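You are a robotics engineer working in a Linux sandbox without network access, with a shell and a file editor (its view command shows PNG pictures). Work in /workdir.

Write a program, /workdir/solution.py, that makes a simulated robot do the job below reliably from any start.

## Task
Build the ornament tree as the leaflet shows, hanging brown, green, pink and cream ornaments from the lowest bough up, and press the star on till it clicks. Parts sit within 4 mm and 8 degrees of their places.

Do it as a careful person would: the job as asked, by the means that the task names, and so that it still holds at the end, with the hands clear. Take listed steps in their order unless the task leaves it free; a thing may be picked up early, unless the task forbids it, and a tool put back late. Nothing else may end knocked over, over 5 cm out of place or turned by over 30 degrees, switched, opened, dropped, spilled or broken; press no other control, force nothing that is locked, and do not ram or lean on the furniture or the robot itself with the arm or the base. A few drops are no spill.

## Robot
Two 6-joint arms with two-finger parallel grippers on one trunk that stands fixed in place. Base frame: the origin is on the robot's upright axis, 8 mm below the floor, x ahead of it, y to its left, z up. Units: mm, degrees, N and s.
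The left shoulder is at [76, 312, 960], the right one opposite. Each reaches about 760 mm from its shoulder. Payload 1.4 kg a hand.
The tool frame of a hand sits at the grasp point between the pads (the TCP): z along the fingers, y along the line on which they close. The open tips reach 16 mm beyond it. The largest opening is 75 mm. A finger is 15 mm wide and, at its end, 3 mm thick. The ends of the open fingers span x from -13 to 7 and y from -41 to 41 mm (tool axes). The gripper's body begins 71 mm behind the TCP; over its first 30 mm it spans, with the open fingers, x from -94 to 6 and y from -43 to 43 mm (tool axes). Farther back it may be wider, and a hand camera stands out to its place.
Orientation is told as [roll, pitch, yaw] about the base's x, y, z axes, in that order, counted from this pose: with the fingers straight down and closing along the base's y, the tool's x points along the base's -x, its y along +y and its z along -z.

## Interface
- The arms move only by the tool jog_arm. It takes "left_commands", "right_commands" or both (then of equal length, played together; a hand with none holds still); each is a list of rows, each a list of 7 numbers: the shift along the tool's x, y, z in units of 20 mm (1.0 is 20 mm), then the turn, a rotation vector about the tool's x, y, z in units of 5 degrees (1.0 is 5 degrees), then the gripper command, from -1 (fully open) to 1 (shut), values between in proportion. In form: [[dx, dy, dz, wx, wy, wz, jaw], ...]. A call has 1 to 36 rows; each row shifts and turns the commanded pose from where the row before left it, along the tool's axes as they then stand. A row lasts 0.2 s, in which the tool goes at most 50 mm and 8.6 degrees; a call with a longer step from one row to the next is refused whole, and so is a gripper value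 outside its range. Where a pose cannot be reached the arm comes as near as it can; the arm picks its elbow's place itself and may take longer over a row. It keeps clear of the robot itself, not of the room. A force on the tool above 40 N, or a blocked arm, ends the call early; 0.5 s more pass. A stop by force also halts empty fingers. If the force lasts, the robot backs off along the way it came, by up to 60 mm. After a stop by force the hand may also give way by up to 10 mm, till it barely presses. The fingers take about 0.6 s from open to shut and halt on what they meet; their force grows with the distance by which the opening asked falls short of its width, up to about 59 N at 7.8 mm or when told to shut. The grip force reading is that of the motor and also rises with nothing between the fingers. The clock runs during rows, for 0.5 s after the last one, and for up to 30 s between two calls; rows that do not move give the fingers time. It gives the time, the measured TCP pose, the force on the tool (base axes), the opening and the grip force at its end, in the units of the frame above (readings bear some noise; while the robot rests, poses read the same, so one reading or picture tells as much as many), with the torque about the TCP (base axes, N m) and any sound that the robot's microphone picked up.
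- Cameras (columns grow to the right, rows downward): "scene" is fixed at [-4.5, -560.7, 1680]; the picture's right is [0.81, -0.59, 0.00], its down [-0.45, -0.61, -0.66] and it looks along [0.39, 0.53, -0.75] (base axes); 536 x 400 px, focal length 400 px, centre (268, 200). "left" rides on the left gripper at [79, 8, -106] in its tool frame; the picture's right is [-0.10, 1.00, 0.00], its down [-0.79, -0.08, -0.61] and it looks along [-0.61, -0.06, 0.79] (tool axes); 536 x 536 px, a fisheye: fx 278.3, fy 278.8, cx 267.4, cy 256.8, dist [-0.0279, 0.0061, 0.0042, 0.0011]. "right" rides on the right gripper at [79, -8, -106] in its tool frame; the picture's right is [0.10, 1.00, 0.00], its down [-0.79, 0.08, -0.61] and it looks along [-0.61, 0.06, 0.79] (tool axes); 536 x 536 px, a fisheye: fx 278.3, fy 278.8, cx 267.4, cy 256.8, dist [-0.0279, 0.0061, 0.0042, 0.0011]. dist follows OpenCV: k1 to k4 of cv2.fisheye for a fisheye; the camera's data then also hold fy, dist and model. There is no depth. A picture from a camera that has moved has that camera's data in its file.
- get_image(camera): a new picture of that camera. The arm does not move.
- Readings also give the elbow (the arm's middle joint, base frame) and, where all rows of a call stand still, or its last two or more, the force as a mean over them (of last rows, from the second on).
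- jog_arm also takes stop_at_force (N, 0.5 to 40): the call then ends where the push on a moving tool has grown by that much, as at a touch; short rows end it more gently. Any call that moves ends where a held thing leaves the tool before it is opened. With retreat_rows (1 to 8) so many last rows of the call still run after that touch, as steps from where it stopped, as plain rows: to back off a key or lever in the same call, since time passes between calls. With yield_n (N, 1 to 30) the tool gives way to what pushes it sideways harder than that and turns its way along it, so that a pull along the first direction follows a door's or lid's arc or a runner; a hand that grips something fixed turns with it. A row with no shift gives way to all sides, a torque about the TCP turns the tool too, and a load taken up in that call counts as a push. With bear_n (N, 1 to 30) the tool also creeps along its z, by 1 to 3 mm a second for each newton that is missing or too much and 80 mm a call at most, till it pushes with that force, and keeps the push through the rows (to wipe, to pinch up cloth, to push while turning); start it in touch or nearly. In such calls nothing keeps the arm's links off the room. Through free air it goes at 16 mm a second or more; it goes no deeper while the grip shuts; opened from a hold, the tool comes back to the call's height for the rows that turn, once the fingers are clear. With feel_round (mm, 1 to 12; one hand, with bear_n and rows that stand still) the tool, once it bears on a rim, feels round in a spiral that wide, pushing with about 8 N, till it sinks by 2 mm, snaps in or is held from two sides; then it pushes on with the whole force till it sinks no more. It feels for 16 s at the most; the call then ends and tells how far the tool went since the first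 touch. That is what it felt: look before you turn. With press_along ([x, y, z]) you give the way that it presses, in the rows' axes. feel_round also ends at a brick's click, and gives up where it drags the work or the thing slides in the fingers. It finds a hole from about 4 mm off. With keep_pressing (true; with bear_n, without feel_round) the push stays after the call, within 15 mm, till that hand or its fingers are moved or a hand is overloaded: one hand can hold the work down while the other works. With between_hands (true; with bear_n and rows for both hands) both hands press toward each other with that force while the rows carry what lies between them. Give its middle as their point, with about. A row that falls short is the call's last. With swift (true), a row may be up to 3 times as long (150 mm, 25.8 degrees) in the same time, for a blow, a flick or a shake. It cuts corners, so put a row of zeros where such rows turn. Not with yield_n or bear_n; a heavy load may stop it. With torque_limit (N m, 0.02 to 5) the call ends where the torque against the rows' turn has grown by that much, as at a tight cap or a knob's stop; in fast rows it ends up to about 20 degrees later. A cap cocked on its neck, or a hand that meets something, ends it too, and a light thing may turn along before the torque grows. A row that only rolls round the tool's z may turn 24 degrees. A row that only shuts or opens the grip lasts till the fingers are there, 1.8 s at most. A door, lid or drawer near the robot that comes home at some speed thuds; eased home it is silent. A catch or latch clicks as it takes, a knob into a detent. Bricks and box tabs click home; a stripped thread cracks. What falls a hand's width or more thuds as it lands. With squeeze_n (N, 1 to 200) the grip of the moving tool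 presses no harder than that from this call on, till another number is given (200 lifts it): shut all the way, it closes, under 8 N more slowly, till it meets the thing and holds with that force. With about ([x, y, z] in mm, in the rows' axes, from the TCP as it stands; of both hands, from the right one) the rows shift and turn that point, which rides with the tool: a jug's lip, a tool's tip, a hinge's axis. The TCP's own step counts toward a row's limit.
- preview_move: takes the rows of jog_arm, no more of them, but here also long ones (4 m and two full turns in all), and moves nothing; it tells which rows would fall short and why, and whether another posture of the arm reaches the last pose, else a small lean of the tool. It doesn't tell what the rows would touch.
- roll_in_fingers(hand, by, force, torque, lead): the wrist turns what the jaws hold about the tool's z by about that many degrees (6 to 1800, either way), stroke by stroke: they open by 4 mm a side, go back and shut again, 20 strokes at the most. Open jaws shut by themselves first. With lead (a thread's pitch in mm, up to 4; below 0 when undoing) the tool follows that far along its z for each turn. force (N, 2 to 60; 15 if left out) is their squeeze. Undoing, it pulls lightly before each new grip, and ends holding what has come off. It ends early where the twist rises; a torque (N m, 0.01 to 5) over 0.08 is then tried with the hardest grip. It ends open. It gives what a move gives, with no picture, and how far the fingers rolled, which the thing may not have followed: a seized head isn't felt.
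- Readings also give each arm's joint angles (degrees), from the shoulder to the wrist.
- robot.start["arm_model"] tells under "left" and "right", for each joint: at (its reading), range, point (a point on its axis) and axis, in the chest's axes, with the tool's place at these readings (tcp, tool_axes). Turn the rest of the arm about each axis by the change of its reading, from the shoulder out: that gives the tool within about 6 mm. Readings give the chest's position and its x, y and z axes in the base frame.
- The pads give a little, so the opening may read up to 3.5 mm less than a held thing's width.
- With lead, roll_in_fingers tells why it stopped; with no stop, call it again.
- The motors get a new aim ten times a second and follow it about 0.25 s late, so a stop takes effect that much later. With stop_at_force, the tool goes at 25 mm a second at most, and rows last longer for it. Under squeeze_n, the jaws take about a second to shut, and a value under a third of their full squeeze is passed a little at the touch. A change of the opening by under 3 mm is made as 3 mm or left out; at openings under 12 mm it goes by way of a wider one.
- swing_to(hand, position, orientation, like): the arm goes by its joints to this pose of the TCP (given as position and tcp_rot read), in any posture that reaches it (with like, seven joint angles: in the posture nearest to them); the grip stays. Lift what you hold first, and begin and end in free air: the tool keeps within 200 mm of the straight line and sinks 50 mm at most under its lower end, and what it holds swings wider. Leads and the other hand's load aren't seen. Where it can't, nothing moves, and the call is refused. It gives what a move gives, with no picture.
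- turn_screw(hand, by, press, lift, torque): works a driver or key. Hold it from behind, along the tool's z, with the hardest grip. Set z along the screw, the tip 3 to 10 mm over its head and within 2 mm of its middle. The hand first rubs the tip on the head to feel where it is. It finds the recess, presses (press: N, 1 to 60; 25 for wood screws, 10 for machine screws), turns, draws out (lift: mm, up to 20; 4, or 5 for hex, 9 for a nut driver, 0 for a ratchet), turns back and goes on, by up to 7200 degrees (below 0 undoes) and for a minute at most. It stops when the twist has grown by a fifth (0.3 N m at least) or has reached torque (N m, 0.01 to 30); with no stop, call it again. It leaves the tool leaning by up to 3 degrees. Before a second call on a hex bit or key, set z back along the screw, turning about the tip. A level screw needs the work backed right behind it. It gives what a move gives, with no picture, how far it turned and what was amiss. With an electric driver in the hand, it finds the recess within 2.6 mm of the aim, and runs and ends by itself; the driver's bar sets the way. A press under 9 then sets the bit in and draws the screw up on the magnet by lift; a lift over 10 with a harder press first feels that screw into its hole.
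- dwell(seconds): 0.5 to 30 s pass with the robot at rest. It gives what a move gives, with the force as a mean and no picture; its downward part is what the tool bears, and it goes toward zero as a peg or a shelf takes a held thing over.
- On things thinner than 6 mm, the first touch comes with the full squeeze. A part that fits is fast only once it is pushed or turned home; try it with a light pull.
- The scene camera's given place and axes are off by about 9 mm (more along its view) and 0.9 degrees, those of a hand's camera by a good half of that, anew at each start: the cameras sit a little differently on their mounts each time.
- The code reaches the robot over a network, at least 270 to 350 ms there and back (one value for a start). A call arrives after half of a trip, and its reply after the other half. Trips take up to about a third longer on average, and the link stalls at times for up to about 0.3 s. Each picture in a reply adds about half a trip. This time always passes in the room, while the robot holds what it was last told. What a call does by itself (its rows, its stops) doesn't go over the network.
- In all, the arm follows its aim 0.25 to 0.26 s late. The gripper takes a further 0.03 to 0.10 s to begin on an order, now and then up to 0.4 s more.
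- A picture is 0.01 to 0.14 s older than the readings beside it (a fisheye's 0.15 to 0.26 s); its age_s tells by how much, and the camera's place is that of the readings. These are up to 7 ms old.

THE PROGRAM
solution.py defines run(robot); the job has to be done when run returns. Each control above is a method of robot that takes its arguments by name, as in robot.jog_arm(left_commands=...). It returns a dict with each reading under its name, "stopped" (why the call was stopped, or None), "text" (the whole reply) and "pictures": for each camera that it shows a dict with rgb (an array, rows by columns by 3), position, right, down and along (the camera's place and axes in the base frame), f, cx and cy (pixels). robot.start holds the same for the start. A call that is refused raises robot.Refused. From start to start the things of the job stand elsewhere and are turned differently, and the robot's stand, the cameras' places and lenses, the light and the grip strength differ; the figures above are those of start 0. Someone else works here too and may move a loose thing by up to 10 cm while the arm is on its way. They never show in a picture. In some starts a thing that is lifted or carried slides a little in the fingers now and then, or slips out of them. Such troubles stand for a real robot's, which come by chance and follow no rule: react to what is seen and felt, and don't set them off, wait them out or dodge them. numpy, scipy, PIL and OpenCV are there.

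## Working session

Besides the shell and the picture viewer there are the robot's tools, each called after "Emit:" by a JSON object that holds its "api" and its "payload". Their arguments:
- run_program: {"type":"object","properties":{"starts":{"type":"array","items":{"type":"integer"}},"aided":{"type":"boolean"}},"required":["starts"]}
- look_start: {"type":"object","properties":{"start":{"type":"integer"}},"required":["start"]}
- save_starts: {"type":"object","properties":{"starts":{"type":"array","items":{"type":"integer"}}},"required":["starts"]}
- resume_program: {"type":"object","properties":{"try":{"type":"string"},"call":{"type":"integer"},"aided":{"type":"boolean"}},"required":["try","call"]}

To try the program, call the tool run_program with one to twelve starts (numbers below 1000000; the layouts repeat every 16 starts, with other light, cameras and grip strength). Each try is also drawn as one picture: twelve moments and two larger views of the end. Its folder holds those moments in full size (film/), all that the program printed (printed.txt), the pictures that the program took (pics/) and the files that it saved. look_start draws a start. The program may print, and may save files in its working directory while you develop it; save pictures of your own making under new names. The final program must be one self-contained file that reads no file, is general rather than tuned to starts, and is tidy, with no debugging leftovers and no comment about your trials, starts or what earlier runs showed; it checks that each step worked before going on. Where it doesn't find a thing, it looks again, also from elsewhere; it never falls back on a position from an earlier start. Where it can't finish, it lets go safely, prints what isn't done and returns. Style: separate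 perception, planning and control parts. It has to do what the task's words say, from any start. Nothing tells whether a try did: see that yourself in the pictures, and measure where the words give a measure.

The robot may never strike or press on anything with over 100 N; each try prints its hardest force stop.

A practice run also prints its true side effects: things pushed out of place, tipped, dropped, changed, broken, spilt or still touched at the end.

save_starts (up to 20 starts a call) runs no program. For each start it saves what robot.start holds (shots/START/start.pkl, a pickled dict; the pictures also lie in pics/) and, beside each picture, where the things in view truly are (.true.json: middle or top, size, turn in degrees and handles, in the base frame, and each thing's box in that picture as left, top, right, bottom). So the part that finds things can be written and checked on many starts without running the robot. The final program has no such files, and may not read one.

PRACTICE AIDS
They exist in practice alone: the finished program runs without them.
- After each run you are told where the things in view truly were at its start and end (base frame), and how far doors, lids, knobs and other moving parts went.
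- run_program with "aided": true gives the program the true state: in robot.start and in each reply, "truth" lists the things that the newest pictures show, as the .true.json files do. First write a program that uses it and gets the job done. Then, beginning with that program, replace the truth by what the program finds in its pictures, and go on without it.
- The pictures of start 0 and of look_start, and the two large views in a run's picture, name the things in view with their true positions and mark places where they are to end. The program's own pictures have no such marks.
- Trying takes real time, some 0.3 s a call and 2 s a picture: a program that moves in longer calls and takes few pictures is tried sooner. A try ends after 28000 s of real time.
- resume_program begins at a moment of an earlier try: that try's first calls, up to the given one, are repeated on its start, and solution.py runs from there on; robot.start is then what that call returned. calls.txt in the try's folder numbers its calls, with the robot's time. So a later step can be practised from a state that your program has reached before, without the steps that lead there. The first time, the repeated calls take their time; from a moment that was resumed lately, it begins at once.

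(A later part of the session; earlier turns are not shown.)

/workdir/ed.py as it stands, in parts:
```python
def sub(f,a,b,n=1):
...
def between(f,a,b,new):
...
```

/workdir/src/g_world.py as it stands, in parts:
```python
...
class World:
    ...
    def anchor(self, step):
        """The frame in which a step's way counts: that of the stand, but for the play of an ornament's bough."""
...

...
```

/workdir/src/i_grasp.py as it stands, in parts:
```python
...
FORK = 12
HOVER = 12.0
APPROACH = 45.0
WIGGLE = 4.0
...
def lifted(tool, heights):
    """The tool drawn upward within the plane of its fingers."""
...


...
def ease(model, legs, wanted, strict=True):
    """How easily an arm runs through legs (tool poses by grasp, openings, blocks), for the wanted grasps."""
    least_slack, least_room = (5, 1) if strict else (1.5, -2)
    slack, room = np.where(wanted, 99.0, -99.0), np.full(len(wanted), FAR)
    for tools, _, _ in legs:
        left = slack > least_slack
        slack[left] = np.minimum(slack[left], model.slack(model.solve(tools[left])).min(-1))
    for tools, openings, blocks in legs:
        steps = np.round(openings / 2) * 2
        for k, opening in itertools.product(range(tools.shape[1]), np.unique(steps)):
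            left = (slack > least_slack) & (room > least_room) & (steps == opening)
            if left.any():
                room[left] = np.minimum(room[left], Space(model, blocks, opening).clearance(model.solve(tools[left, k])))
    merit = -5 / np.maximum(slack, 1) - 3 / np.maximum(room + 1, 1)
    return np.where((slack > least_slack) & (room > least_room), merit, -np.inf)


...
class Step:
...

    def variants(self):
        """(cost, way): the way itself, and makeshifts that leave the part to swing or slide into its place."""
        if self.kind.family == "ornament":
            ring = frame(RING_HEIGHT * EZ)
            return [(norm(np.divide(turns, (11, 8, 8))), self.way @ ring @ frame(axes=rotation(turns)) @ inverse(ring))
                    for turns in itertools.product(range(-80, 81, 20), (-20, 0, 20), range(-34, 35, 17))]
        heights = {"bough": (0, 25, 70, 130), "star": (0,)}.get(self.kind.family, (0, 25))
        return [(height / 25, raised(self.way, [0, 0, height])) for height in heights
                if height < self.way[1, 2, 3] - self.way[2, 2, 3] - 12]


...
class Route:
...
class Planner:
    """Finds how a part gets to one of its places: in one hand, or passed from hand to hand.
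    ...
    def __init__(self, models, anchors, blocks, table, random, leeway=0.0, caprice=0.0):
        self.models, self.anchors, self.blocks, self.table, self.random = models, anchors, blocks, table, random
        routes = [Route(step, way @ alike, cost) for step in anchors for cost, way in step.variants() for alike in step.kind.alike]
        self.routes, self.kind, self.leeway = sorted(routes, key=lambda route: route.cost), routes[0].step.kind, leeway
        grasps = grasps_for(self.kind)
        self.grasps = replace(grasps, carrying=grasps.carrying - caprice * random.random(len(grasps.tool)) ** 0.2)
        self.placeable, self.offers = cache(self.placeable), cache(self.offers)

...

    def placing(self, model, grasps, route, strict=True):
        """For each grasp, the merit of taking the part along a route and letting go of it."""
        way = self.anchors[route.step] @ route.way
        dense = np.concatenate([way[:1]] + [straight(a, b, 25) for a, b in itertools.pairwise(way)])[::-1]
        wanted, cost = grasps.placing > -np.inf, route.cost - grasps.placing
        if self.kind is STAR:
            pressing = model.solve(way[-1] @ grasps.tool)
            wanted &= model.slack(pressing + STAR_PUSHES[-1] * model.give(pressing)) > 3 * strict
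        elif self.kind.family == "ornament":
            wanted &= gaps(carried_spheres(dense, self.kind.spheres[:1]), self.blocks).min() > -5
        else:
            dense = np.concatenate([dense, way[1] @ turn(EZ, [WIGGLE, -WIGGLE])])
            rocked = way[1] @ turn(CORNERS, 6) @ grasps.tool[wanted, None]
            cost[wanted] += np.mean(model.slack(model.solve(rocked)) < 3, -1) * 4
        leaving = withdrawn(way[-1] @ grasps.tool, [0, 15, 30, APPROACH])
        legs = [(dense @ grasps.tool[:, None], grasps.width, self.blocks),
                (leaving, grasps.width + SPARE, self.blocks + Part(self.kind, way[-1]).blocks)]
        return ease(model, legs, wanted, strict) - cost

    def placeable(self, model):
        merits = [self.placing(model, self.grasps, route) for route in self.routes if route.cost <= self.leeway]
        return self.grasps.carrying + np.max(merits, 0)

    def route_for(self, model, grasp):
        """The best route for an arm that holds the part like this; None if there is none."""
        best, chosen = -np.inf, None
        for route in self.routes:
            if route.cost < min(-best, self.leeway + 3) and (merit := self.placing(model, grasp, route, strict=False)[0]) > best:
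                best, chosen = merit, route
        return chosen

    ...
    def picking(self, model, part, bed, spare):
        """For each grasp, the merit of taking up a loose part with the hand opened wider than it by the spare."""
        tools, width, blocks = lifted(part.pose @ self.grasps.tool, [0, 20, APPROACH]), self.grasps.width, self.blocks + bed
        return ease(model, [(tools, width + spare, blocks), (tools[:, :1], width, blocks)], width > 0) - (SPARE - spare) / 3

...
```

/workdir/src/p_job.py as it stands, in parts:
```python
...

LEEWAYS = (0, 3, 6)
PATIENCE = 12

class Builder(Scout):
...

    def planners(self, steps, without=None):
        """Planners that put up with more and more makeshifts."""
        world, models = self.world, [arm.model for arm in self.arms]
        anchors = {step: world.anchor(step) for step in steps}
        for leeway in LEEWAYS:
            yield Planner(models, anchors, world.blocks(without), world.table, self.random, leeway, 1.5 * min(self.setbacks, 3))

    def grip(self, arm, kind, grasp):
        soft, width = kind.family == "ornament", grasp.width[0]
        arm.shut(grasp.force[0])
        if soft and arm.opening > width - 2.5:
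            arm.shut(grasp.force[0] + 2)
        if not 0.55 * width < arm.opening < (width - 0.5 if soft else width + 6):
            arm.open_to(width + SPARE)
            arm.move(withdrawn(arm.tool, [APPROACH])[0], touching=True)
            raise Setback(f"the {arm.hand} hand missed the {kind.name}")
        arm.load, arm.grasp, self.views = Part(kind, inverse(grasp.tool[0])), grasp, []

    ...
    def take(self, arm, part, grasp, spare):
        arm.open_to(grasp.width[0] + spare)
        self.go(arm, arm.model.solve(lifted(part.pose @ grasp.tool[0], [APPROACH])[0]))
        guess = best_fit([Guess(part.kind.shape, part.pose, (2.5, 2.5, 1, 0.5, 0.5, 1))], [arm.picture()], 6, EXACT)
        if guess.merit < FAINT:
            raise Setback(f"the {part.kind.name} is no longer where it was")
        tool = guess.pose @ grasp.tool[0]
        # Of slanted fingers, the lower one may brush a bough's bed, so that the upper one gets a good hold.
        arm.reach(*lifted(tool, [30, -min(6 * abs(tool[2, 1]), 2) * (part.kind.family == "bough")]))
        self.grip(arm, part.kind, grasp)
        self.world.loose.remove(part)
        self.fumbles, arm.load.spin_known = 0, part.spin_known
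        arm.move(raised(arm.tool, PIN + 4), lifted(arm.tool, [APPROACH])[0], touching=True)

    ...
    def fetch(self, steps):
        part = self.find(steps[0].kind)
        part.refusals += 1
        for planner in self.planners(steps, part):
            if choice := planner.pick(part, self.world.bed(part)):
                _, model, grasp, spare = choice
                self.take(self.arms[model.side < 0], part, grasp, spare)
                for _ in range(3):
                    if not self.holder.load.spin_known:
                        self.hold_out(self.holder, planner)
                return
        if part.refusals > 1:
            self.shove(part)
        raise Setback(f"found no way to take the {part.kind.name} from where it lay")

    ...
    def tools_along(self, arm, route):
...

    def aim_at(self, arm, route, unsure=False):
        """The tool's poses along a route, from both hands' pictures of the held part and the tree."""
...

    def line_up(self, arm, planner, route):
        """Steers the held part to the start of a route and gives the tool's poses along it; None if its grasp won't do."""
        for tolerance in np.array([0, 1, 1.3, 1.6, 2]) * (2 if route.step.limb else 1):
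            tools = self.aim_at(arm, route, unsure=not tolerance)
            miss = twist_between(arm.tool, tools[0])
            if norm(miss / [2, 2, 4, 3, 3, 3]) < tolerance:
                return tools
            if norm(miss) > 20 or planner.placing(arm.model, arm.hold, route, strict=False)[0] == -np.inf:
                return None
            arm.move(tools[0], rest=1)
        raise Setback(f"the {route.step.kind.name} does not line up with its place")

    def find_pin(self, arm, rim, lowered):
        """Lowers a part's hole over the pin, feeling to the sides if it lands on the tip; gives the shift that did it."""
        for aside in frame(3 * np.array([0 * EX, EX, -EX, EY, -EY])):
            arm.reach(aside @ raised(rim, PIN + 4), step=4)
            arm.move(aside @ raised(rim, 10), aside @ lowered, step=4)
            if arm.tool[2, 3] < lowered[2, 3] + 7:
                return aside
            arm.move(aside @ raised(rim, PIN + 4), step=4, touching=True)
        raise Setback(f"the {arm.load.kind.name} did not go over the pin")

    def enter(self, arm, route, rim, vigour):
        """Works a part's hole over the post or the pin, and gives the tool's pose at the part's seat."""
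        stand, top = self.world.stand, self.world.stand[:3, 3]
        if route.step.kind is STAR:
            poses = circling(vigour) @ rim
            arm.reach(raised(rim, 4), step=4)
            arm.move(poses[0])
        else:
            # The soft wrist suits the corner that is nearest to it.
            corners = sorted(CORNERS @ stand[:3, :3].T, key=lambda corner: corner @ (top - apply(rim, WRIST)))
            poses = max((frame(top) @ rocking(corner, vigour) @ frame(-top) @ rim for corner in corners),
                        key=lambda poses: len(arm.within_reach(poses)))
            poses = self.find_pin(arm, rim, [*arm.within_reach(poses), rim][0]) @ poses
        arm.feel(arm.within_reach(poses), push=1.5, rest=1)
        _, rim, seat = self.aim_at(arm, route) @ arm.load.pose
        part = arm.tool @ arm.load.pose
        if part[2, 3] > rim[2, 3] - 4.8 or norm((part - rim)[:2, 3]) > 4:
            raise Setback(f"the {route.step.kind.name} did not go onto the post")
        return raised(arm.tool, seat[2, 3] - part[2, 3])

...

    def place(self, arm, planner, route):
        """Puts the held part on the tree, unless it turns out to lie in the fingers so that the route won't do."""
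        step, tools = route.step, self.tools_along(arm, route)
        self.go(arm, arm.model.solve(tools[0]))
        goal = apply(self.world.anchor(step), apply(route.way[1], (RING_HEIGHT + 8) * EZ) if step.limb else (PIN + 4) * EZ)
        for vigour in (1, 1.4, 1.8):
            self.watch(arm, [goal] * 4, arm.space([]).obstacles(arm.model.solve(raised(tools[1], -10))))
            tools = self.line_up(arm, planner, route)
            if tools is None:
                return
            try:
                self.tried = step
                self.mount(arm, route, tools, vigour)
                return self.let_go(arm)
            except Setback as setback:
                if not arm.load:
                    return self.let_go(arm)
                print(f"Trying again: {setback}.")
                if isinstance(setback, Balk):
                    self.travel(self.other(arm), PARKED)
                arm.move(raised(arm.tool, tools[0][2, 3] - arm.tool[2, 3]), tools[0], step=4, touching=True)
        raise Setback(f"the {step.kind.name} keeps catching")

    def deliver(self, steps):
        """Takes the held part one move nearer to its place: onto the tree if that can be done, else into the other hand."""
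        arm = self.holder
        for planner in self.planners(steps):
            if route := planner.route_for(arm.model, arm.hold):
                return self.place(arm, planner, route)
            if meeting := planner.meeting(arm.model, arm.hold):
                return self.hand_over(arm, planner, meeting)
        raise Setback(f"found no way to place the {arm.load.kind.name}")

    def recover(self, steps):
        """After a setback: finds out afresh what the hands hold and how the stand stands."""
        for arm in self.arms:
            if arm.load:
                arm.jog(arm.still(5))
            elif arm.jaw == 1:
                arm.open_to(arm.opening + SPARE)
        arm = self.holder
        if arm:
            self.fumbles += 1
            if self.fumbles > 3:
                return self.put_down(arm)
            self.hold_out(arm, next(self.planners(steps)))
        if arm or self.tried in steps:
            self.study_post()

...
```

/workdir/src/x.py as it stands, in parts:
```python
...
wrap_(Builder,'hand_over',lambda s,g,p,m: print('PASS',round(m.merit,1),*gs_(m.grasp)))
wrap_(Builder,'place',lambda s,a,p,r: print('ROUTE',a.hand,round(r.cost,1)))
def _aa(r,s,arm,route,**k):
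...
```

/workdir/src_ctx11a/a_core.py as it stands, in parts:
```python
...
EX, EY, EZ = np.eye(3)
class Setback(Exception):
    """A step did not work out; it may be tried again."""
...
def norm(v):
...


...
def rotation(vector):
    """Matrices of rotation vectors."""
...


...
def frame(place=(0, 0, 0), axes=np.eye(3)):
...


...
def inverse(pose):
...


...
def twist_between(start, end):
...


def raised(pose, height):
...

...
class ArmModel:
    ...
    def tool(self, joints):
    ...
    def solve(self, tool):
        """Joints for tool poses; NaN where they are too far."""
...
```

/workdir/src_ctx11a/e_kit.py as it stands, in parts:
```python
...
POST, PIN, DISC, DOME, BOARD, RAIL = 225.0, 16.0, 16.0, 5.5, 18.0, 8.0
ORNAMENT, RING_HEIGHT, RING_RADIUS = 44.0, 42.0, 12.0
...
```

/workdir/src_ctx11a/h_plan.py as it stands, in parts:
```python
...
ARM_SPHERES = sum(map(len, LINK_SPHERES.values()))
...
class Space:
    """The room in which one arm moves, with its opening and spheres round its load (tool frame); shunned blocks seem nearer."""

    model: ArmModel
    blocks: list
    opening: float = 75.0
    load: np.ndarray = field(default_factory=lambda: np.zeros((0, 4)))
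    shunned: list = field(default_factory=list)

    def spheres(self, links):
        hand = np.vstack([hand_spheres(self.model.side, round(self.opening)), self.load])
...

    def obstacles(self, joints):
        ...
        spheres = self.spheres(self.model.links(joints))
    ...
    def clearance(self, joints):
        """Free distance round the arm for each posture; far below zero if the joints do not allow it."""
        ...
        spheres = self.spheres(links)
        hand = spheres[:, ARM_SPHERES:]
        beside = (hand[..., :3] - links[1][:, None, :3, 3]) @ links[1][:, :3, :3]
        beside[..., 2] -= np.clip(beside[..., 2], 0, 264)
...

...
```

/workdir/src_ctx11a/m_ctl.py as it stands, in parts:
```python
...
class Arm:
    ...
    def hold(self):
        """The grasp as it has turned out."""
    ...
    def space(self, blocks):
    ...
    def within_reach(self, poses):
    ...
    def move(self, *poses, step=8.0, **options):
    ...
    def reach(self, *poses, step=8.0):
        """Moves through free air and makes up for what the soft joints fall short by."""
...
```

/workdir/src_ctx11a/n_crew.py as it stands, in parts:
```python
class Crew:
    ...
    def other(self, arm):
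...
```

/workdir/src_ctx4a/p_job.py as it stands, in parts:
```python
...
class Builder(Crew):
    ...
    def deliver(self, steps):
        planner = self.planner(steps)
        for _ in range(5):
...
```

```bash
cd /workdir; cat t45.py; cat t49.py; cat t24.py; cat dev.py; cat /tmp/b0.txt /tmp/b1.txt; grep -h -B6 -A3 PECK runs/027_start36/log.txt | cut -c1-200 | head -60
```

```text
exec(open('dev.py').read())
rng=np.random.default_rng(0)
for s in map(int,sys.argv[1:]):
    W=snapped(s);Ms=[ArmModel(h) for h in HANDS];blocks=W.blocks();out=[]
    for q in QUARTERS[:2]:
        st=W.stand@q;row=[];t=time.process_time()
        for step in itertools.chain(*leaflet_stages()):
            if step.kind.family in('bough','trunk','bead'):
                for lw in (0,3,6):
                    pl=Planner(Ms,{step:st},blocks,W.table,rng,lw);m=[pl.placeable(M).max() for M in Ms]
                    if max(m)>-np.inf: break
                row.append('%.1f/%.1f'%tuple(m))
        print(s,' '.join(row).replace('-inf','X').replace('-',''),round(time.process_time()-t),flush=True)
exec(open('dev.py').read())
for run,wk in (('027_start42',3),('027_start32',7)):
  W=W_of(run,wk);rng=np.random.default_rng(0)
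  steps=[s for st in W.stages for s in st if s not in W.built][:1];s=steps[0]
  print(run,s.kind.name,(W.stand@s.way[-1])[:3,3],W.stand[:3,3])
  for a,b in pairs(run):
    if a.load[0]!=s.kind.name or norm((a.tool@a.load[1]-W.stand@s.way[0])[:3,3])>50: continue
    Ms={h:ArmModel(h,p.errors) for p in (a,b) for h in [p.hand]};M=Ms[a.hand]
    pl=Planner([Ms[h] for h in HANDS],{s:W.anchor(s)},W.blocks(),W.table,rng,0)
    g=replace(pl.grasps[[0]],tool=inverse(a.load[1])[None],width=np.array([a.opening]))
    res=sorted([(pl.placing(M,g,r,False)[0],r.cost) for r in pl.routes if r.cost<6],reverse=True)[:5]
    q=M.solve(a.tool);sp=Space(M,[],a.opening);S=sp.spheres(M.links(q))
    named=[('body',ROBOT_BODY),('table',[W.table]),('leaflet',[W.leaflet]),('boards',W.boards),('stand',[x.carried(W.stand) for x in STAND_BLOCKS]),*((t.kind.name,t.blocks) for t in W.tree+W.loose)]
    print(a.n,np.round(res,1).tolist(),q.round(),M.slack(q).round(),sorted([(round(gaps(S,bl).min()),n) for n,bl in named])[:2])
# smoke test of the logging wrappers
exec(open('dev.py').read());exec(open('src/x.py').read());os.chdir('/tmp')
run='018_start17';W=W_of(run,15);a,b=P(run,236),P(run,237);s=[s for s in W.stages[-2] if s not in W.built][0]
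def f():
    def g():
        sc=W.scaffold(s);W.adopt(s,sc,*fit_load(Part(KINDS[a.load[0]],a.load[1]),spot_of(a),[a,b],sc,True))
    g()
f()
s=[s for s in W.stages[-2] if s in W.built][0];del W.built[s];print(W.confirm(s,[P(run,227),P(run,228)]))
print(W.examine([p for p in W.loose if 'cream' in p.kind.name][0],[P(run,229),P(run,230)]))
print(W.square_up([P(run,k) for k in range(240,244)]))
M=ArmModel('left',a.errors);sp=Space(M,W.blocks(),40,carried_spheres(a.load[1],KINDS[a.load[0]].spheres));rng=np.random.default_rng(0)
for sh in ([],ROBOT_BODY): print(Trip(replace(sp,shunned=sh),M.solve(P(run,235).tool),M.solve(a.tool),rng).poses().shape)
A=survey_pics('018_start16');M={h:ArmModel(h) for h in HANDS};C=Calibration(A,M);st,v=find_stand(A);C.level(np.degrees(np.cross(EZ,st[:3,2])),v)
W=World(A,C.cloud,find_stand(A)[0]);print({k.name:W.missing(k) for k in KIT})
print(building_ease(list(M.values()),W,W.stand,rng))
import os
os.environ['OMP_NUM_THREADS']='1';os.environ['OPENBLAS_NUM_THREADS']='1'
import time,glob,pickle,json,sys
for _f in sorted(glob.glob('/workdir/src/[a-z]_*.py')): exec(compile(open(_f).read(),_f,'exec'))
np.set_printoptions(precision=2,suppress=True,linewidth=170)
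from mont import mont
def rpy_pose(p,r): return frame(p,Rotation.from_euler('xyz',r,degrees=True).as_matrix()@np.diag([-1.,1,-1]))
def mounts(s):
    d=pickle.load(open(f'/workdir/shots/{s}/start.pkl','rb'))
    return {h:inverse(rpy_pose(d[h+'_position'],d[h+'_tcp_rot']))@stated_camera(d['pictures'][h]) for h in HANDS}
def crop(p,c,half,scale,pts=None,flip=True,gain=1):
    u=p.project(np.asarray(c,float)) if len(c)==3 else np.asarray(c,float);s=-scale if flip else scale;W=round(2*half*scale)
    M=np.array([[s,0,W/2-s*u[0]],[0,s,W/2-s*u[1]]]);im=cv2.warpAffine(cv2.convertScaleAbs(p.rgb[...,::-1],alpha=gain),M,(W,W),flags=cv2.INTER_CUBIC)
    for k,P in enumerate(pts or []):
        P=np.atleast_2d(P);uv=p.project(P) if P.shape[-1]==3 else P
        for x in uv*s+M[:,2]:
            if abs(x).max()<1e4: cv2.circle(im,tuple(int(v) for v in np.round(x*4)),4,[(0,0,255),(255,255,0),(255,0,255),(0,255,0)][k%4],-1,cv2.LINE_AA,2)
    return im
def pics(path):
    out=[]
    for d in pickle.load(open(path,'rb')) if isinstance(path,str) else path:
        p=Picture.__new__(Picture);p.__dict__.update(d);out.append(p)
    return out
def ortho(p,origin,ax,ay,xr,yr,res=0.25,grid=10,gain=1):
    xs=np.arange(xr[0],xr[1],res);ys=np.arange(yr[1],yr[0],-res)
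    uv=p.project(np.asarray(origin,float)+xs[None,:,None]*ax+ys[:,None,None]*ay).astype(np.float32)
    im=cv2.remap(cv2.convertScaleAbs(p.rgb[...,::-1],alpha=gain),uv,None,cv2.INTER_CUBIC)
    if grid:
        for x in range(int(np.ceil(xr[0]/grid))*grid,int(xr[1]),grid):
            for y in range(int(np.ceil(yr[0]/grid))*grid,int(yr[1]),grid):
                cv2.circle(im,(int(round((x-xr[0])/res)),int(round((yr[1]-y)/res))),2 if x%(5*grid)==0 and y%(5*grid)==0 else 1,(0,0,255) if x==0 or y==0 else (255,255,0),-1)
    return im
def cal(s):
    P,E,L=pickle.load(open(f'/workdir/cal/{s}.pkl','rb'));return pics(P),{h:ArmModel(h,E[h]) for h in HANDS},L

def show(gs,p,half=None,size=300,c=None,gain=1.3):
    g=gs[0];c=g.pose[:3,3] if c is None else c;h=(half or 45)*278/norm(c-p.eye)
    return crop(p,c,h,size/2/h,[apply(g.pose,m[1]) for g in gs for m in visible_marks(g,gs,p)],gain=gain)
def truth(s):
    T={}
    for f in glob.glob(f'/workdir/shots/{s}/pics/*.true.json'):
        for t in json.load(open(f))['things']: T[(t['name'],*t['centre'])]=t
    return list(T.values())
def true_places(s,kind,T):
    t=truth(s);st=[x for x in t if 'stand' in x['name']][0];d=T[:3,3]-np.add(st['centre'],[0,0,112.5])
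    w=kind.name.split();return [(x['centre']+d,x['yaw'],x['tilt']) for x in t if all(a in x['name'].split() for a in w) and (kind is not TRUNK or 'turned' in x['name'])]
def world(s): return pickle.load(open(f'/workdir/cal/w{s}.pkl','rb'))
def edges(b):
    if b.cylinder: return apply(b.pose,circle(b.half[0],16)+b.half[2]*EZ)
    c=mirrored(b.half);return apply(b.pose,np.concatenate([np.linspace(p,q,30) for p,q in itertools.combinations(c,2) if (p!=q).sum()==1]))
def snapped(s):
    W=world(s)
    for p in W.loose:
        if p.kind.family=='bough' or angle(p.pose[:3,2],EZ)<8: p.pose=frame([*p.place[:2],W.height+18+{'bough':14,'bead':17.5,'trunk':32.5,'ornament':22}[p.kind.family]])@turn(EZ,bearing(p.pose[:3,0]))
    K={k.name:k for k in KIT}
    for p in W.loose: p.kind=K[p.kind.name]
    return W

KINDS={k.name:k for k in KIT}
def P(run,k): return pics(f'/workdir/runs/{run}/p{k}.pkl')[0]
def pairs(run):
    """(holder picture, other picture) taken one after the other"""
    n=len(glob.glob(f'/workdir/runs/{run}/p[0-9]*.pkl'));A=[P(run,k) for k in range(22,n)];k=0
    while k<len(A)-1:
        a,b=A[k],A[k+1]
        if a.load and not b.load and a.hand!=b.hand and norm(b.eye-a.tool[:3,3])<300 and angle(a.tool[:3,3]-b.eye,b.pose[:3,2])<60: yield a,b;k+=1
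        k+=1
def spot_of(a):
    if len(a.load)>2: return a.load[2]
    return inverse(a.load[1])[:3,3]*{'bough':EX,'trunk':EZ,'star':EZ}.get(KINDS[a.load[0]].family,0)
def survey_pics(run,n=18):
    A=[P(run,k) for k in range(n)]
    for p in A:
        for k in ('free','colours','likeness'): vars(p).pop(k,None)
    return A
def W_of(run,k):
    w=pickle.load(open(f'/workdir/runs/{run}/w{k}.pkl','rb'));W=World.__new__(World);W.stand=w['stand'];W.height=w['height'];W.mirages=[]
    mk=lambda ds:[Block(**d) for d in ds];W.fixtures,W.boards=map(mk,w['blocks']);W.table,W.leaflet=W.fixtures[:2]
    W.loose=[Part(KINDS[n],p) for n,p in w['loose']];W.stages=leaflet_stages();S=list(itertools.chain(*W.stages));W.built={}
    for n,p in w['built']: W.built[min((s for s in S if s.kind.name==n),key=lambda s:norm((s.way[-1]-p)[:3,3]))]=Part(KINDS[n],p)
    return W
def fingers(p): return np.concatenate([along_line(apply(p.tool,(FINGERTIP+p.opening/2*EY)*[1,s,1]),1.5)[0] for s in (1,-1)])
def marks(gs,p): return [apply(g.pose,m[1]) for g in gs for m in visible_marks(g,gs,p)]
_P=P
def P(run,k):
    p=_P(run,k)
    for n in ('free','colours','likeness'): vars(p).pop(n,None)
    if int(run[:3])<=18:
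        d=frame([1.2,0,-.7]);p.tool=p.tool@d
        if getattr(p,'load',None): p.load=(p.load[0],inverse(d)@p.load[1],*p.load[2:])
    return p
def aims(run):
    """(a,b,world) for pairs at the tree"""
    Ws=[W_of(run,k) for k in range(1,18) if os.path.exists(f'/workdir/runs/{run}/w{k}.pkl')];lvl=0
    for a,b in pairs(run):
        kind=KINDS[a.load[0]];p=a.tool@a.load[1]
        if kind.family=='ornament':
            lvl=ORNAMENTS.index(kind)+1;k=4*lvl-2
            if len(Ws)<k: continue
            if len(Ws)>k and norm(Ws[k].tree[-1].place-p[:3,3])>70: k+=1
            W=Ws[k-1];s=min(W.stages[3*lvl-1],key=lambda s:norm((W.stand@s.way[0]-p)[:3,3]))
            if norm(apply(W.stand@s.way[0],42*EZ)-apply(p,42*EZ))<30: yield a,b,W,s
        else:
            k={'trunk':0,'bead':4*lvl,'bough':4*lvl+1,'star':16}[kind.family];W=copy.copy(Ws[min(max(k,1),len(Ws))-1])
            if not k: W.built={}
            if norm((p-W.stand)[:2,3])<15 and p[2,3]-W.stand[2,3]<90: yield a,b,W,None
0 0.8/1.0 X/3.2 0.6/0.7 X/2.2 0.6/0.7 X/2.1 0.6/0.7 4.5/2.0 27
0 0.8/1.0 X/2.3 0.6/0.7 X/2.5 0.6/0.7 X/2.0 0.6/0.7 4.4/2.0 20
1 0.9/0.9 2.3/3.2 0.7/0.7 2.1/2.1 0.7/0.7 2.2/2.1 0.7/0.6 2.0/2.1 20
1 0.9/0.9 2.1/2.1 0.7/0.7 2.2/2.1 0.7/0.7 2.1/2.1 0.7/0.6 2.1/2.1 20
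2 0.8/X 6.8/2.4 0.6/0.8 X/2.1 0.6/0.8 4.0/2.0 0.6/0.8 3.6/2.1 18
2 0.8/X X/2.2 0.6/0.8 5.5/2.1 0.6/0.8 X/2.1 0.6/0.8 3.7/2.0 18
3 0.8/0.8 2.5/X 0.6/0.6 3.0/2.3 0.6/0.6 2.3/2.1 0.6/0.6 2.1/2.1 21
3 0.8/0.8 X/2.4 0.6/0.6 2.3/2.3 0.6/0.6 2.2/2.2 0.6/0.6 2.3/2.0 20
4 0.8/X X/2.2 0.6/0.9 X/2.4 0.6/0.8 X/2.1 0.6/0.8 X/2.2 17
4 0.8/X X/2.4 0.6/0.9 X/2.1 0.6/0.8 X/2.2 0.6/0.8 4.1/2.1 17
5 0.8/0.9 9.9/3.6 0.6/0.7 X/2.6 0.6/0.7 X/2.1 0.6/0.7 4.1/2.0 21
5 0.8/0.9 X/5.2 0.6/0.7 X/2.1 0.6/0.7 X/2.0 0.6/0.7 3.7/2.0 21
6 0.8/0.9 X/7.2 0.7/0.7 X/2.1 0.6/0.7 X/2.0 0.6/0.6 X/2.1 19
6 0.8/0.9 X/4.9 0.7/0.7 X/3.5 0.6/0.7 X/2.1 0.6/0.6 X/2.0 20
7 0.8/1.1 2.6/2.6 0.6/0.7 2.5/2.0 0.6/0.7 2.5/2.1 0.6/0.7 2.1/2.0 19
7 0.8/1.1 4.1/2.1 0.6/0.7 2.5/2.1 0.6/0.7 2.3/2.1 0.6/0.7 2.4/2.0 20
8 0.8/0.9 X/2.3 0.7/0.7 X/2.5 0.6/0.7 X/2.0 0.6/0.7 X/2.0 27
8 0.8/0.9 X/3.0 0.7/0.7 X/2.1 0.6/0.7 X/2.1 0.6/0.7 X/2.0 19
9 0.8/0.8 2.8/2.5 0.6/0.6 2.5/2.4 0.6/0.6 2.3/2.4 0.6/0.6 2.4/2.1 21
9 0.8/0.8 2.5/X 0.6/0.6 2.6/2.5 0.6/0.6 2.3/2.2 0.6/0.6 2.1/2.3 20
10 0.7/1.1 X/2.2 0.6/0.7 5.6/2.2 0.6/0.7 4.1/2.1 0.6/0.7 3.4/2.1 20
10 0.7/1.1 X/5.3 0.6/0.7 5.4/2.2 0.6/0.7 3.8/2.2 0.6/0.7 3.7/2.0 20
11 0.8/0.8 7.3/5.1 0.6/0.6 3.7/2.2 0.6/0.6 3.5/2.2 0.6/0.6 2.5/2.0 22
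11 0.8/0.8 4.5/X 0.6/0.6 X/2.7 0.6/0.6 2.8/2.1 0.6/0.6 3.2/2.2 20
12 0.8/1.2 2.5/2.1 0.6/0.7 2.4/2.1 0.6/0.7 2.2/2.1 0.6/0.7 2.3/2.0 19
12 0.8/1.2 2.5/2.4 0.6/0.7 2.5/2.1 0.6/0.7 2.4/2.1 0.6/0.7 2.1/2.1 19
13 0.8/0.8 X/5.1 0.6/0.7 X/2.3 0.6/0.7 X/2.3 0.6/0.6 3.5/2.0 22
13 0.8/0.8 10.3/5.1 0.6/0.7 X/2.3 0.6/0.7 5.3/2.1 0.6/0.6 3.4/2.2 22
14 0.8/0.9 X/5.5 0.6/0.7 X/2.1 0.6/0.7 X/2.0 0.6/0.7 X/2.0 21
14 0.8/0.9 X/4.9 0.6/0.7 X/2.8 0.6/0.7 X/2.1 0.6/0.7 5.4/2.0 21
15 0.8/1.1 4.9/3.0 0.6/0.7 4.3/2.1 0.6/0.7 3.0/2.0 0.6/0.7 3.0/2.0 20
15 0.8/1.1 X/2.2 0.6/0.7 3.7/2.2 0.6/0.7 3.5/2.1 0.6/0.7 2.6/2.0 19
  382 r n1  [ 366.5  310.  1012.3] lead [ 0.2 -0.2  1.4  0.3  0.   0.4] F [-0.  1.  0.] w 10.9 
  384 r n6  [ 364.3  305.8 1003.3] lead [-1.1  1.  -9.  -1.2  0.3  0.1] F [1. 0. 2.] w 10.9 
  385 r n3  [ 365.5  308.6 1010.3] lead [ 1.   1.1  3.3  0.4  0.  -0. ] F [-2. -4. -0.] w 10.9 
  386 r n2  [ 369.1  310.9 1015.6] lead [ 1.3  0.3 -0.1  0.3  0.1  0.1] F [-2. -4. -0.] w 10.9 
  387 r n1  [ 370.1  310.6 1011.8] lead [ 0.5 -0.   1.3  0.6  0.1  0.3] F [-1.  0.  0.] w 10.9 
  389 r n6  [366.6 307.1 996.3] lead [-0.  -0.1 -2.1 -0.  -0.3  0.1] F [1. 3. 1.] w 10.9 
PECK [3. 0. 0.]
  397 r n35  [369.6 310.2 979. ] lead [ 0.1 -0.5 -3.1 -0.4  0.2 -0.1] F [-1. -2. -0.] w 10.9 
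shot 14 aim_at 0.86 fir0.90 wire0.83 hole0.53 | 0.80 wood0.91 walnut0.76 | 0.72 grey0.75
   inhand [ 0.2  0.  -0.5 -0.3 -0.1 -0.3] discord [ 1.5 -0.9 -0.8]
--
  779 r n1  [ 341.1  352.2 1012.5] lead [ 1.4 -1.4  1.   0.6  0.1  0.1] F [ 1.  1. -0.] w 10.9 
  781 r n6  [ 339.9  348.4 1000.8] lead [-0.8 -1.2 -6.6 -1.   0.5  0.3] F [1. 2. 3.] w 10.9 
  783 r n3  [ 341.4  350.5 1009.7] lead [ 1.1 -0.3  3.3  0.4  0.1  0.1] F [ 0.  1. -1.] w 10.9 
  784 r n1  [ 343.4  352.3 1014.7] lead [ 1.8 -0.8  0.5  0.2  0.2  0.2] F [-1. -3. -1.] w 10.9 
  785 r n1  [ 344.2  351.8 1013.3] lead [ 1.5 -0.7  0.   0.1  0.2  0.3] F [ 1.  2. -0.] w 10.9 
  787 r n6  [341.3 349.5 995.3] lead [ 1.1 -1.4 -2.  -0.  -0.2 -0. ] F [3. 3. 0.] w 10.9 
PECK [3. 0. 0.]
  795 r n35  [345.  352.  979.7] lead [ 0.4 -1.3 -5.5 -0.8  0.7 -0. ] F [-2. -3.  1.] w 10.9 
shot 39 aim_at 0.85 fir0.91 wire0.93 hole0.00 | 0.74 wood0.80 walnut0.65 fir0.68 wire0.69 | 0.80 grey0.83
   inhand [ 0.1 -0.1  0.3  0.9 -0.3  0.2] discord [ 3.4  0.3 -2.6]
--
  1698 r n1  [ 341.1  351.3 1014.3] lead [-0.4 -0.2 -0.3  0.1 -0.1 -0.3] F [-0.  1.  2.] w 10.9 
  1700 r n6  [ 338.1  346.8 1002.5] lead [-1.8  0.9 -8.8 -0.9  0.7  0.3] F [ 1. -0.  4.] w 10.9 
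  1701 r n4  [ 340.7  350.7 1012.6] lead [-0.5  0.7  0.7  0.  -0.1 -0. ] F [-0.  0. -3.] w 10.9 
  1702 r n1  [ 342.1  352.  1015.5] lead [ 1.   0.4 -1.3 -0.  -0.  -0.2] F [-1. -3. -0.] w 10.9 
  1703 r n1  [ 343.7  351.8 1014.8] lead [ 0.5  0.4 -2.  -0.1 -0.1 -0.3] F [-2. -3.  0.] w 10.9 
  1705 r n6  [339.6 348.8 996.4] lead [ 0.7 -0.5 -4.4 -0.6  0.  -0.1] F [ 1. -0.  1.] w 10.9 
PECK [3. 0. 0.]
  1713 r n35  [342.6 352.3 988.8] lead [  1.   -0.9 -15.1  -2.1   1.8  -0.7] F [0. 0. 2.] w 10.9 
shot 95 aim_at 0.90 fir0.92 wire0.88 hole0.72 | 0.63 wood0.73 walnut0.52 fir0.57 wire0.76 | 0.65 grey0.67
   inhand [ 0.  -0.   0.1 -0.1 -0.1 -0.1] discord [ 0.3  0.3 -1.6]
--
  1736 r n7  [ 337.1  346.9 1002.4] lead [ 0.   0.7 -9.8 -1.5  0.9  0. ] F [0. 0. 2.] w 10.9 
  1738 r n5  [ 340.3  351.9 1011.2] lead [ 1.3 -0.1  1.7  0.3  0.2 -0.3] F [-2. -7. -0.] w 10.9 
  1740 r n2  [ 345.9  351.5 1015.5] lead [ 0.   0.2 -1.   0.1  0.2 -0.3] F [-2. -4. -0.] w 10.9 
  1740 r n1  [ 345.4  351.7 1014.8] lead [-0.3  0.3 -2.2 -0.1  0.2 -0.3] F [-2. -3.  1.] w 10.9 
  1742 r n1  [ 344.4  352.2 1012.9] lead [ 0.1 -0.1 -1.7 -0.1  0.2 -0.4] F [-0. -1.  1.] w 10.9 
  1744 r n7  [340.2 348.1 995.4] lead [ 0.4 -0.5 -4.6 -0.3  0.3 -0.4] F [ 0. -1.  3.] w 10.9 
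PECK [3. 0. 0.]
  1752 r n35  [344.6 352.4 989. ] lead [ -0.1  -1.1 -15.8  -2.1   1.8  -0.5] F [-2. -5.  3.] w 10.9 
shot 98 aim_at 0.82 fir0.85 wire0.89 hole0.37 | 0.68 wood0.76 walnut0.70 fir0.59 wire0.77 | 0.64 grey0.66
   inhand [-0.1 -0.1  0.1  0.3  0.   0. ] discord [ 1.9 -0.4 -2.4]
--
HOVER [ 0.2 -0.7 -1.5 -0.5  0.1 -0.3]
  1843 r n3  [ 340.3  351.5 1012. ] lead [-0.4  0.4 -0.1  0.   0.2 -0.5] F [-1. -3. -0.] w 10.9 
  1845 r n6  [ 338.7  348.9 1000.6] lead [-1.1  0.2 -7.2 -0.5  0.5  0.1] F [2. 2. 2.] w 10.9 
  1847 r n4  [ 339.9  352.7 1009.9] lead [ 1.  -0.7  2.2 -0.   0.2 -0.1] F [ 1. -0. -4.] w 10.9 
  1848 r n2  [ 345.   351.2 1012.3] lead [ 0.3 -0.2  2.3  0.1  0.1 -0.1] F [-0.  1. -2.] w 10.9 
  1850 r n6  [341.5 348.4 999.1] lead [-0.2 -0.  -3.2 -0.3  0.5 -0.2] F [2. 3. 2.] w 10.9 
PECK [3. 0. 0.]
  1858 r n35  [343.3 352.3 989.3] lead [  0.8  -1.3 -12.5  -1.8   1.6  -0.2] F [0. 1. 3.] w 10.9 
shot 103 aim_at 0.90 fir0.91 wire0.91 hole0.80 | 0.66 wood0.76 walnut0.57 fir0.60 wire0.82 | 0.61 grey0.63
   inhand [-0.2 -0.1  0.1  0.1  0.1  0. ] discord [ 0.6  0.1 -1.1]
--
  1882 r n6  [ 338.5  346.  1001.6] lead [-1.7  1.3 -7.7 -1.3  0.8  0.2] F [ 3.  6. -0.] w 10.9 
  1884 r n4  [ 341.5  350.1 1008.1] lead [-0.7  1.   5.4  0.7 -0.2  0. ] F [ 2.  5. -2.] w 10.9 
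  1885 r n2  [ 343.2  352.2 1019.9] lead [ 0.6 -1.  -6.8 -0.8  0.2 -0.2] F [-3. -6. -0.] w 10.9 
  1886 r n1  [ 343.6  352.  1015.2] lead [-0.  -0.4  0.   0.1  0.1 -0.1] F [-2. -4.  1.] w 10.9 
  1887 r n1  [ 344.3  351.2 1014.2] lead [-0.5 -0.1 -0.4  0.1  0.2 -0.1] F [-1.  1. -0.] w 10.9 
```

```bash
cd /workdir; ls runs/027_start36 | grep -v -E "^(p[0-9]+.pkl|d[0-9]+.png|w[0-9]+.pkl)"; ls runs/027_start36/film | head -30; ls -t t*.py | head -5; cat t50.py 2>/dev/null; cat src/a_core.py | sed -n 1,140p
```

```text
calls.txt
film
film.png
log.txt
pics
printed.txt
solution.py
watchdog.txt
00_0s.png
01_57s.png
02_136s.png
03_198s.png
04_351s.png
05_552s.png
06_858s.png
07_1118s.png
08_1387s.png
09_1620s.png
10_1998s.png
11_2344s.png
t50.py
t49.py
t48.py
t47.py
t46.py
import glob,re,sys,numpy as np
vec=lambda l,k=-1: np.array(re.findall(r'\[([^]]*)\]',l)[k].split(),float)
for d in sorted(sum((glob.glob(f'runs/{r}_start*') for r in sys.argv[1:]),[])):
    out=[];k=None;L=open(d+'/log.txt').read().splitlines()
    for i,l in enumerate(L):
        if l.startswith('====='): k=l[6:8] if 'ball' in l or 'drop' in l else None
        if not k: continue
        if l.startswith('ROUTE'): cost=float(l.split()[-1])
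        if l.startswith('HOVER'): h=vec(l)
        if l.startswith('CONFIRM') and 'rivals' in L[i-1]:
            c=vec(L[i-1]);out.append(f'{k} {cost:.1f} h{h[5]:.0f} c{c[5]:.0f} |');k=None
    print(d[5:8],d[14:],*out)
"""Builds the ornament tree: trunk, crossed boughs, beads, ornaments and star.

The file has five parts: geometry and arm model, perception, planning, control
and the job itself.  Lengths are in mm, angles in degrees, poses 4x4 matrices.
"""
import copy
import itertools
import re
from dataclasses import dataclass, field, replace
from functools import cache, cached_property, partial

import cv2
import numpy as np
from scipy import linalg, ndimage, sparse
from scipy.sparse.csgraph import connected_components
from scipy.spatial import ConvexHull
from scipy.spatial.distance import cdist
from scipy.spatial.transform import Rotation

# =============================================================================
# Geometry and arm model
# =============================================================================

HANDS = ("left", "right")
EX, EY, EZ = np.eye(3)


class Setback(Exception):
    """A step did not work out; it may be tried again."""


class Impasse(Setback):
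    """No free way to a posture was found."""


class Balk(Setback):
    """The robot would not go on, lest it meet itself."""


def norm(v):
    return np.linalg.norm(v, axis=-1)


def unit(v):
    v = np.asarray(v, float)
    return v / (norm(v)[..., None] + 1e-12)


def dot(a, b):
    return (a * b).sum(-1)


def angle(a, b):
    return np.degrees(np.arccos(np.clip(dot(unit(a), unit(b)), -1, 1)))


def wrap(degrees, period=360.0):
    return (degrees + period / 2) % period - period / 2


def bearing(v):
    return np.degrees(np.arctan2(v[..., 1], v[..., 0]))


def skew(v):
    return np.cross(np.eye(3), np.asarray(v, float)[..., None, :])


def rotation(vector):
    """Matrices of rotation vectors."""
    vector = np.radians(vector)
    size = norm(vector)[..., None, None] + 1e-12
    k = skew(vector) / size
    return np.eye(3) + np.sin(size) * k + (1 - np.cos(size)) * (k @ k)


def rotation_vector(matrix):
    flat = Rotation.from_matrix(matrix[..., :3, :3].reshape(-1, 3, 3))
    return flat.as_rotvec(degrees=True).reshape(matrix.shape[:-2] + (3,))


def frame(place=(0, 0, 0), axes=np.eye(3)):
    place, axes = np.asarray(place, float), np.asarray(axes, float)
    pose = np.zeros(np.broadcast_shapes(place.shape[:-1], axes.shape[:-2]) + (4, 4))
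    pose[..., :3, :3], pose[..., :3, 3], pose[..., 3, 3] = axes, place, 1
    return pose


def turn(axis, degrees):
    return frame(axes=rotation(np.asarray(degrees, float)[..., None] * axis))


def inverse(pose):
    back = np.swapaxes(pose[..., :3, :3], -1, -2)
    return frame(-(back @ pose[..., :3, 3:])[..., 0], back)


def apply(pose, points):
    """Points (n, 3) carried by poses (..., 4, 4), as (..., n, 3); or one point by one pose."""
    points = np.asarray(points, float)
    shift = pose[..., None, :3, 3] if points.ndim > 1 else pose[..., :3, 3]
    return points @ np.swapaxes(pose[..., :3, :3], -1, -2) + shift


def nudged(pose, twist):
    """The pose shifted by twist[:3] and turned about its own origin by twist[3:]."""
    twist = np.asarray(twist, float)
    return frame(pose[..., :3, 3] + twist[..., :3], rotation(twist[..., 3:]) @ pose[..., :3, :3])


def twist_between(start, end):
    return np.concatenate([end[..., :3, 3] - start[..., :3, 3], rotation_vector(end @ inverse(start))], -1)


def raised(pose, height):
    return frame(np.asarray(height, float)[..., None] * EZ) @ pose


def upright(pose):
    """The pose with its z made vertical, by the shorter way."""
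    return frame(pose[:3, 3], axes_along(EZ * np.sign(pose[2, 2]), pose[:3, 0]))


def straight(start, end, step=20.0, turn_step=5.0):
    """Poses along the straight way from start (left out) to end."""
    twist = twist_between(start, end)
    count = int(np.ceil(max(norm(twist[:3]) / step, norm(twist[3:]) / turn_step, 1)))
    return nudged(start, np.arange(1, count + 1)[:, None] / count * twist)


def axes_along(z, x_hint=EX):
    """Axes with the given z and an x as near to the hint as may be."""
    z = unit(z)
    y = unit(np.cross(z, x_hint) + 1e-6 * np.cross(z, [0.3, 0.8, 0.5]))
    return np.stack([np.cross(y, z), y, z + 0 * y], -1)


class ArmModel:
    """Kinematics of one arm with the errors that calibration finds.
```

```bash
cd /workdir; rm -rf src_ctx12a; cp -r src src_ctx12a; cat > /tmp/e.py <<'EOF'
from ed import *
# 1 slow descent
sub('p_job','''        # Of slanted fingers, the lower one may brush a bough's bed, so that the upper one gets a good hold.
        arm.reach(*lifted(tool, [30, -min(6 * abs(tool[2, 1]), 2) * (part.kind.family == "bough")]))
''','''        # Of slanted fingers, the lower one may brush a bough's bed, so that the upper one gets a good hold.
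        deeper = min(6 * abs(tool[2, 1]), 2) * (part.kind.family == "bough")
        arm.move(*lifted(tool, [35, 22]))
        arm.reach(*lifted(tool, [17, -deeper]), step=3)
''')
sub('i_grasp','''        tools, width, blocks = lifted(part.pose @ self.grasps.tool, [0, 20, APPROACH]), self.grasps.width, self.blocks + bed
        return ease''','''        tools = lifted(part.pose @ self.grasps.tool, [0, 7, 14, 22, 32, APPROACH])
        width, blocks = self.grasps.width, self.blocks + bed
        return ease''')
# 2 link padding
sub('h_plan','''    """The room in which one arm moves, with its opening and spheres round its load (tool frame); shunned blocks seem nearer."""
''','''    """The room in which one arm moves, with its opening and spheres round its load (tool frame).

    Shunned blocks seem nearer, and the links behind the hand seem thicker by the padding.
    """
''')
sub('h_plan','''    shunned: list = field(default_factory=list)
''','''    shunned: list = field(default_factory=list)
    padding: float = 0.0
''')
sub('h_plan','''        hand = spheres[:, ARM_SPHERES:]
        beside''','''        spheres[:, :ARM_SPHERES, 3] += self.padding
        hand = spheres[:, ARM_SPHERES:]
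        beside''')
sub('i_grasp','''                room[left] = np.minimum(room[left], Space(model, blocks, opening).clearance(model.solve(tools[left, k])))
''','''                space = Space(model, blocks, opening, padding=PADDING)
                room[left] = np.minimum(room[left], space.clearance(model.solve(tools[left, k])))
''')
sub('i_grasp','''HOVER = 12.0
''','''# Where the forearm is, is less well known than where the hand is.
PADDING = 12.0
HOVER = 12.0
''')
# 3 flat pin search
between('p_job','    def find_pin(','    def enter(','''    def find_pin(self, arm, rim):
        """Lowers a part's hole over the pin, feeling to the sides if it lands on the tip; gives the shift that did it."""
        for aside in frame(3 * np.array([0 * EX, EX, -EX, EY, -EY])):
            above, lowered = aside @ raised(rim, [PIN + 4, 3])
            arm.reach(above, step=4)
            arm.move(lowered, step=4)
            if arm.tool[2, 3] < lowered[2, 3] + 6.5:
                return aside
            arm.move(above, step=4, touching=True)
        raise Setback(f"the {arm.load.kind.name} did not go over the pin")

''')
sub('p_job','self.find_pin(arm, rim, [*arm.within_reach(poses), rim][0]) @ poses','self.find_pin(arm, rim) @ poses')
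# 4 fine variants
between('i_grasp','    def variants(self):','        heights = {"bough"','''    def variants(self, fineness):
        """(cost, way): the way itself, and makeshifts that leave the part to swing or slide into its place."""
        if self.kind.family == "ornament":
            ring = frame(RING_HEIGHT * EZ)
            grid = itertools.product(*(range(-most, most + 1, step // fineness) for most, step in ((80, 20), (20, 20), (32, 16))))
            return [(norm(np.divide(turns, (11, 8, 7))), self.way @ ring @ frame(axes=rotation(turns)) @ inverse(ring))
                    for turns in grid]
''')
sub('i_grasp','''        routes = [Route(step, way @ alike, cost) for step in anchors for cost, way in step.variants() for alike in step.kind.alike]
        self.routes, self.kind, self.leeway = sorted(routes, key=lambda route: route.cost), routes[0].step.kind, leeway
''','''        self.kind, self.leeway = next(iter(anchors)).kind, leeway
''')
sub('i_grasp','''    def placing(self, model''','''    def routes(self, dearest, fineness=1):
        """All routes up to a cost, the cheaper ones first."""
        return sorted((Route(step, way @ alike, cost) for step in self.anchors for cost, way in step.variants(fineness)
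                       if cost <= dearest for alike in self.kind.alike), key=lambda route: route.cost)

    def placing(self, model''')
sub('i_grasp','''        merits = [self.placing(model, self.grasps, route) for route in self.routes if route.cost <= self.leeway]
        return self.grasps.carrying + np.max(merits, 0)
''','''        return self.grasps.carrying + np.max([self.placing(model, self.grasps, route) for route in self.routes(self.leeway)], 0)
''')
sub('i_grasp','''        for route in self.routes:
            if route.cost < min(-best, self.leeway + 3) and (merit''','''        for route in self.routes(self.leeway + 2.9, fineness=2):
            if route.cost < -best and (merit''')
between('p_job','    def planners(','    def grip(','''    def planner(self, steps, leeway=0, without=None):
        world, caprice = self.world, 1.5 * min(self.setbacks, 3)
        anchors = {step: world.anchor(step) for step in steps}
        return Planner([arm.model for arm in self.arms], anchors, world.blocks(without), world.table, self.random, leeway, caprice)

''')
sub('p_job','''        for planner in self.planners(steps, part):
            if choice''','''        for leeway in LEEWAYS:
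            planner = self.planner(steps, leeway, part)
            if choice''')
between('p_job','    def line_up(','    def find_pin(','''    def line_up(self, arm, route, leeway):
        """Steers the held part to the start of a route, or of one near by that suits its grasp; gives that route, if any."""
        for tolerance in np.array([0, 1, 1.3, 1.6, 2]) * (2 if route.step.limb else 1):
            start = self.aim_at(arm, route, unsure=not tolerance)[0]
            if norm(twist_between(arm.tool, start) / [2, 2, 4, 3, 3, 3]) < tolerance:
                return route
            planner = self.planner([route.step], leeway)
            if planner.placing(arm.model, arm.hold, route, strict=False)[0] == -np.inf:
                if not (route := planner.route_for(arm.model, arm.hold)):
                    return None
                start = self.tools_along(arm, route)[0]
            if norm(twist_between(arm.tool, start)) > 20:
                return None
            arm.move(start, rest=1)
        raise Setback(f"the {route.step.kind.name} does not line up with its place")

''')
between('p_job','    def place(','        step, tools = route.step','''    def place(self, arm, route, leeway):
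        """Puts the held part on the tree, unless it turns out to lie in the fingers so that the route won't do."""
''')
sub('p_job','''            tools = self.line_up(arm, planner, route)
            if tools is None:
                return
            try:
                self.tried = step
''','''            if not (route := self.line_up(arm, route, leeway)):
                return
            self.tried, tools = step, self.tools_along(arm, route)
            try:
''')
sub('p_job','''        for planner in self.planners(steps):
            if route := planner.route_for(arm.model, arm.hold):
                return self.place(arm, planner, route)
''','''        for leeway in LEEWAYS:
            planner = self.planner(steps, leeway)
            if route := planner.route_for(arm.model, arm.hold):
                return self.place(arm, route, leeway)
''')
sub('p_job','next(self.planners(steps))','self.planner(steps)')
sub('p_job','''LEEWAYS = (0, 3, 6)
''','''# The costs of the makeshifts that plans may resort to, one after the other.
LEEWAYS = (0, 3, 6)
''')
sub('x',"lambda s,a,p,r: print('ROUTE',a.hand,round(r.cost,1)))","lambda s,a,r,l: print('ROUTE',a.hand,round(r.cost,1)))\nwrap_(Builder,'line_up',after=lambda r,s,a,r0,l: r is not r0 and print('REROUTE',r and round(r.cost,1)))")
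EOF
PYTHONPATH=. python3 /tmp/e.py; cat ed.py; grep -n "planners" src/[a-z]_*.py src/x.py; timeout 400 python3 t24.py | tail -8
```

```text
def sub(f,a,b,n=1):
    f='/workdir/src/'+f.removeprefix('src/').removesuffix('.py')+'.py';s=open(f).read();assert a in s,(f,a);open(f,'w').write(s.replace(a,b,n))
def between(f,a,b,new):
    f='/workdir/src/'+f.removeprefix('src/').removesuffix('.py')+'.py';s=open(f).read();i=s.index(a);j=s.index(b,i+1) if b else len(s);open(f,'w').write(s[:i]+new+s[j:])
(18, 4, 4)
   trip 3 0 top 1148.0 load
(23, 4, 4)
   rivals [0.83 0.79 0.83] [  0.1   1.3  12.1   0.6   0.6 113.6]
LINKS 135
   rivals [0.83 0.81 0.83] [  0.9  -1.1  16.    0.    0.  113.5]
{'star': 0, 'bead': 0, 'longest bough': 0, 'long bough': 0, 'short bough': 0, 'shortest bough': 0, 'trunk': 0, 'cream drop': 0, 'pink drop': 0, 'green ball': 0, 'brown ball': 0}
-16.934691350483604
```

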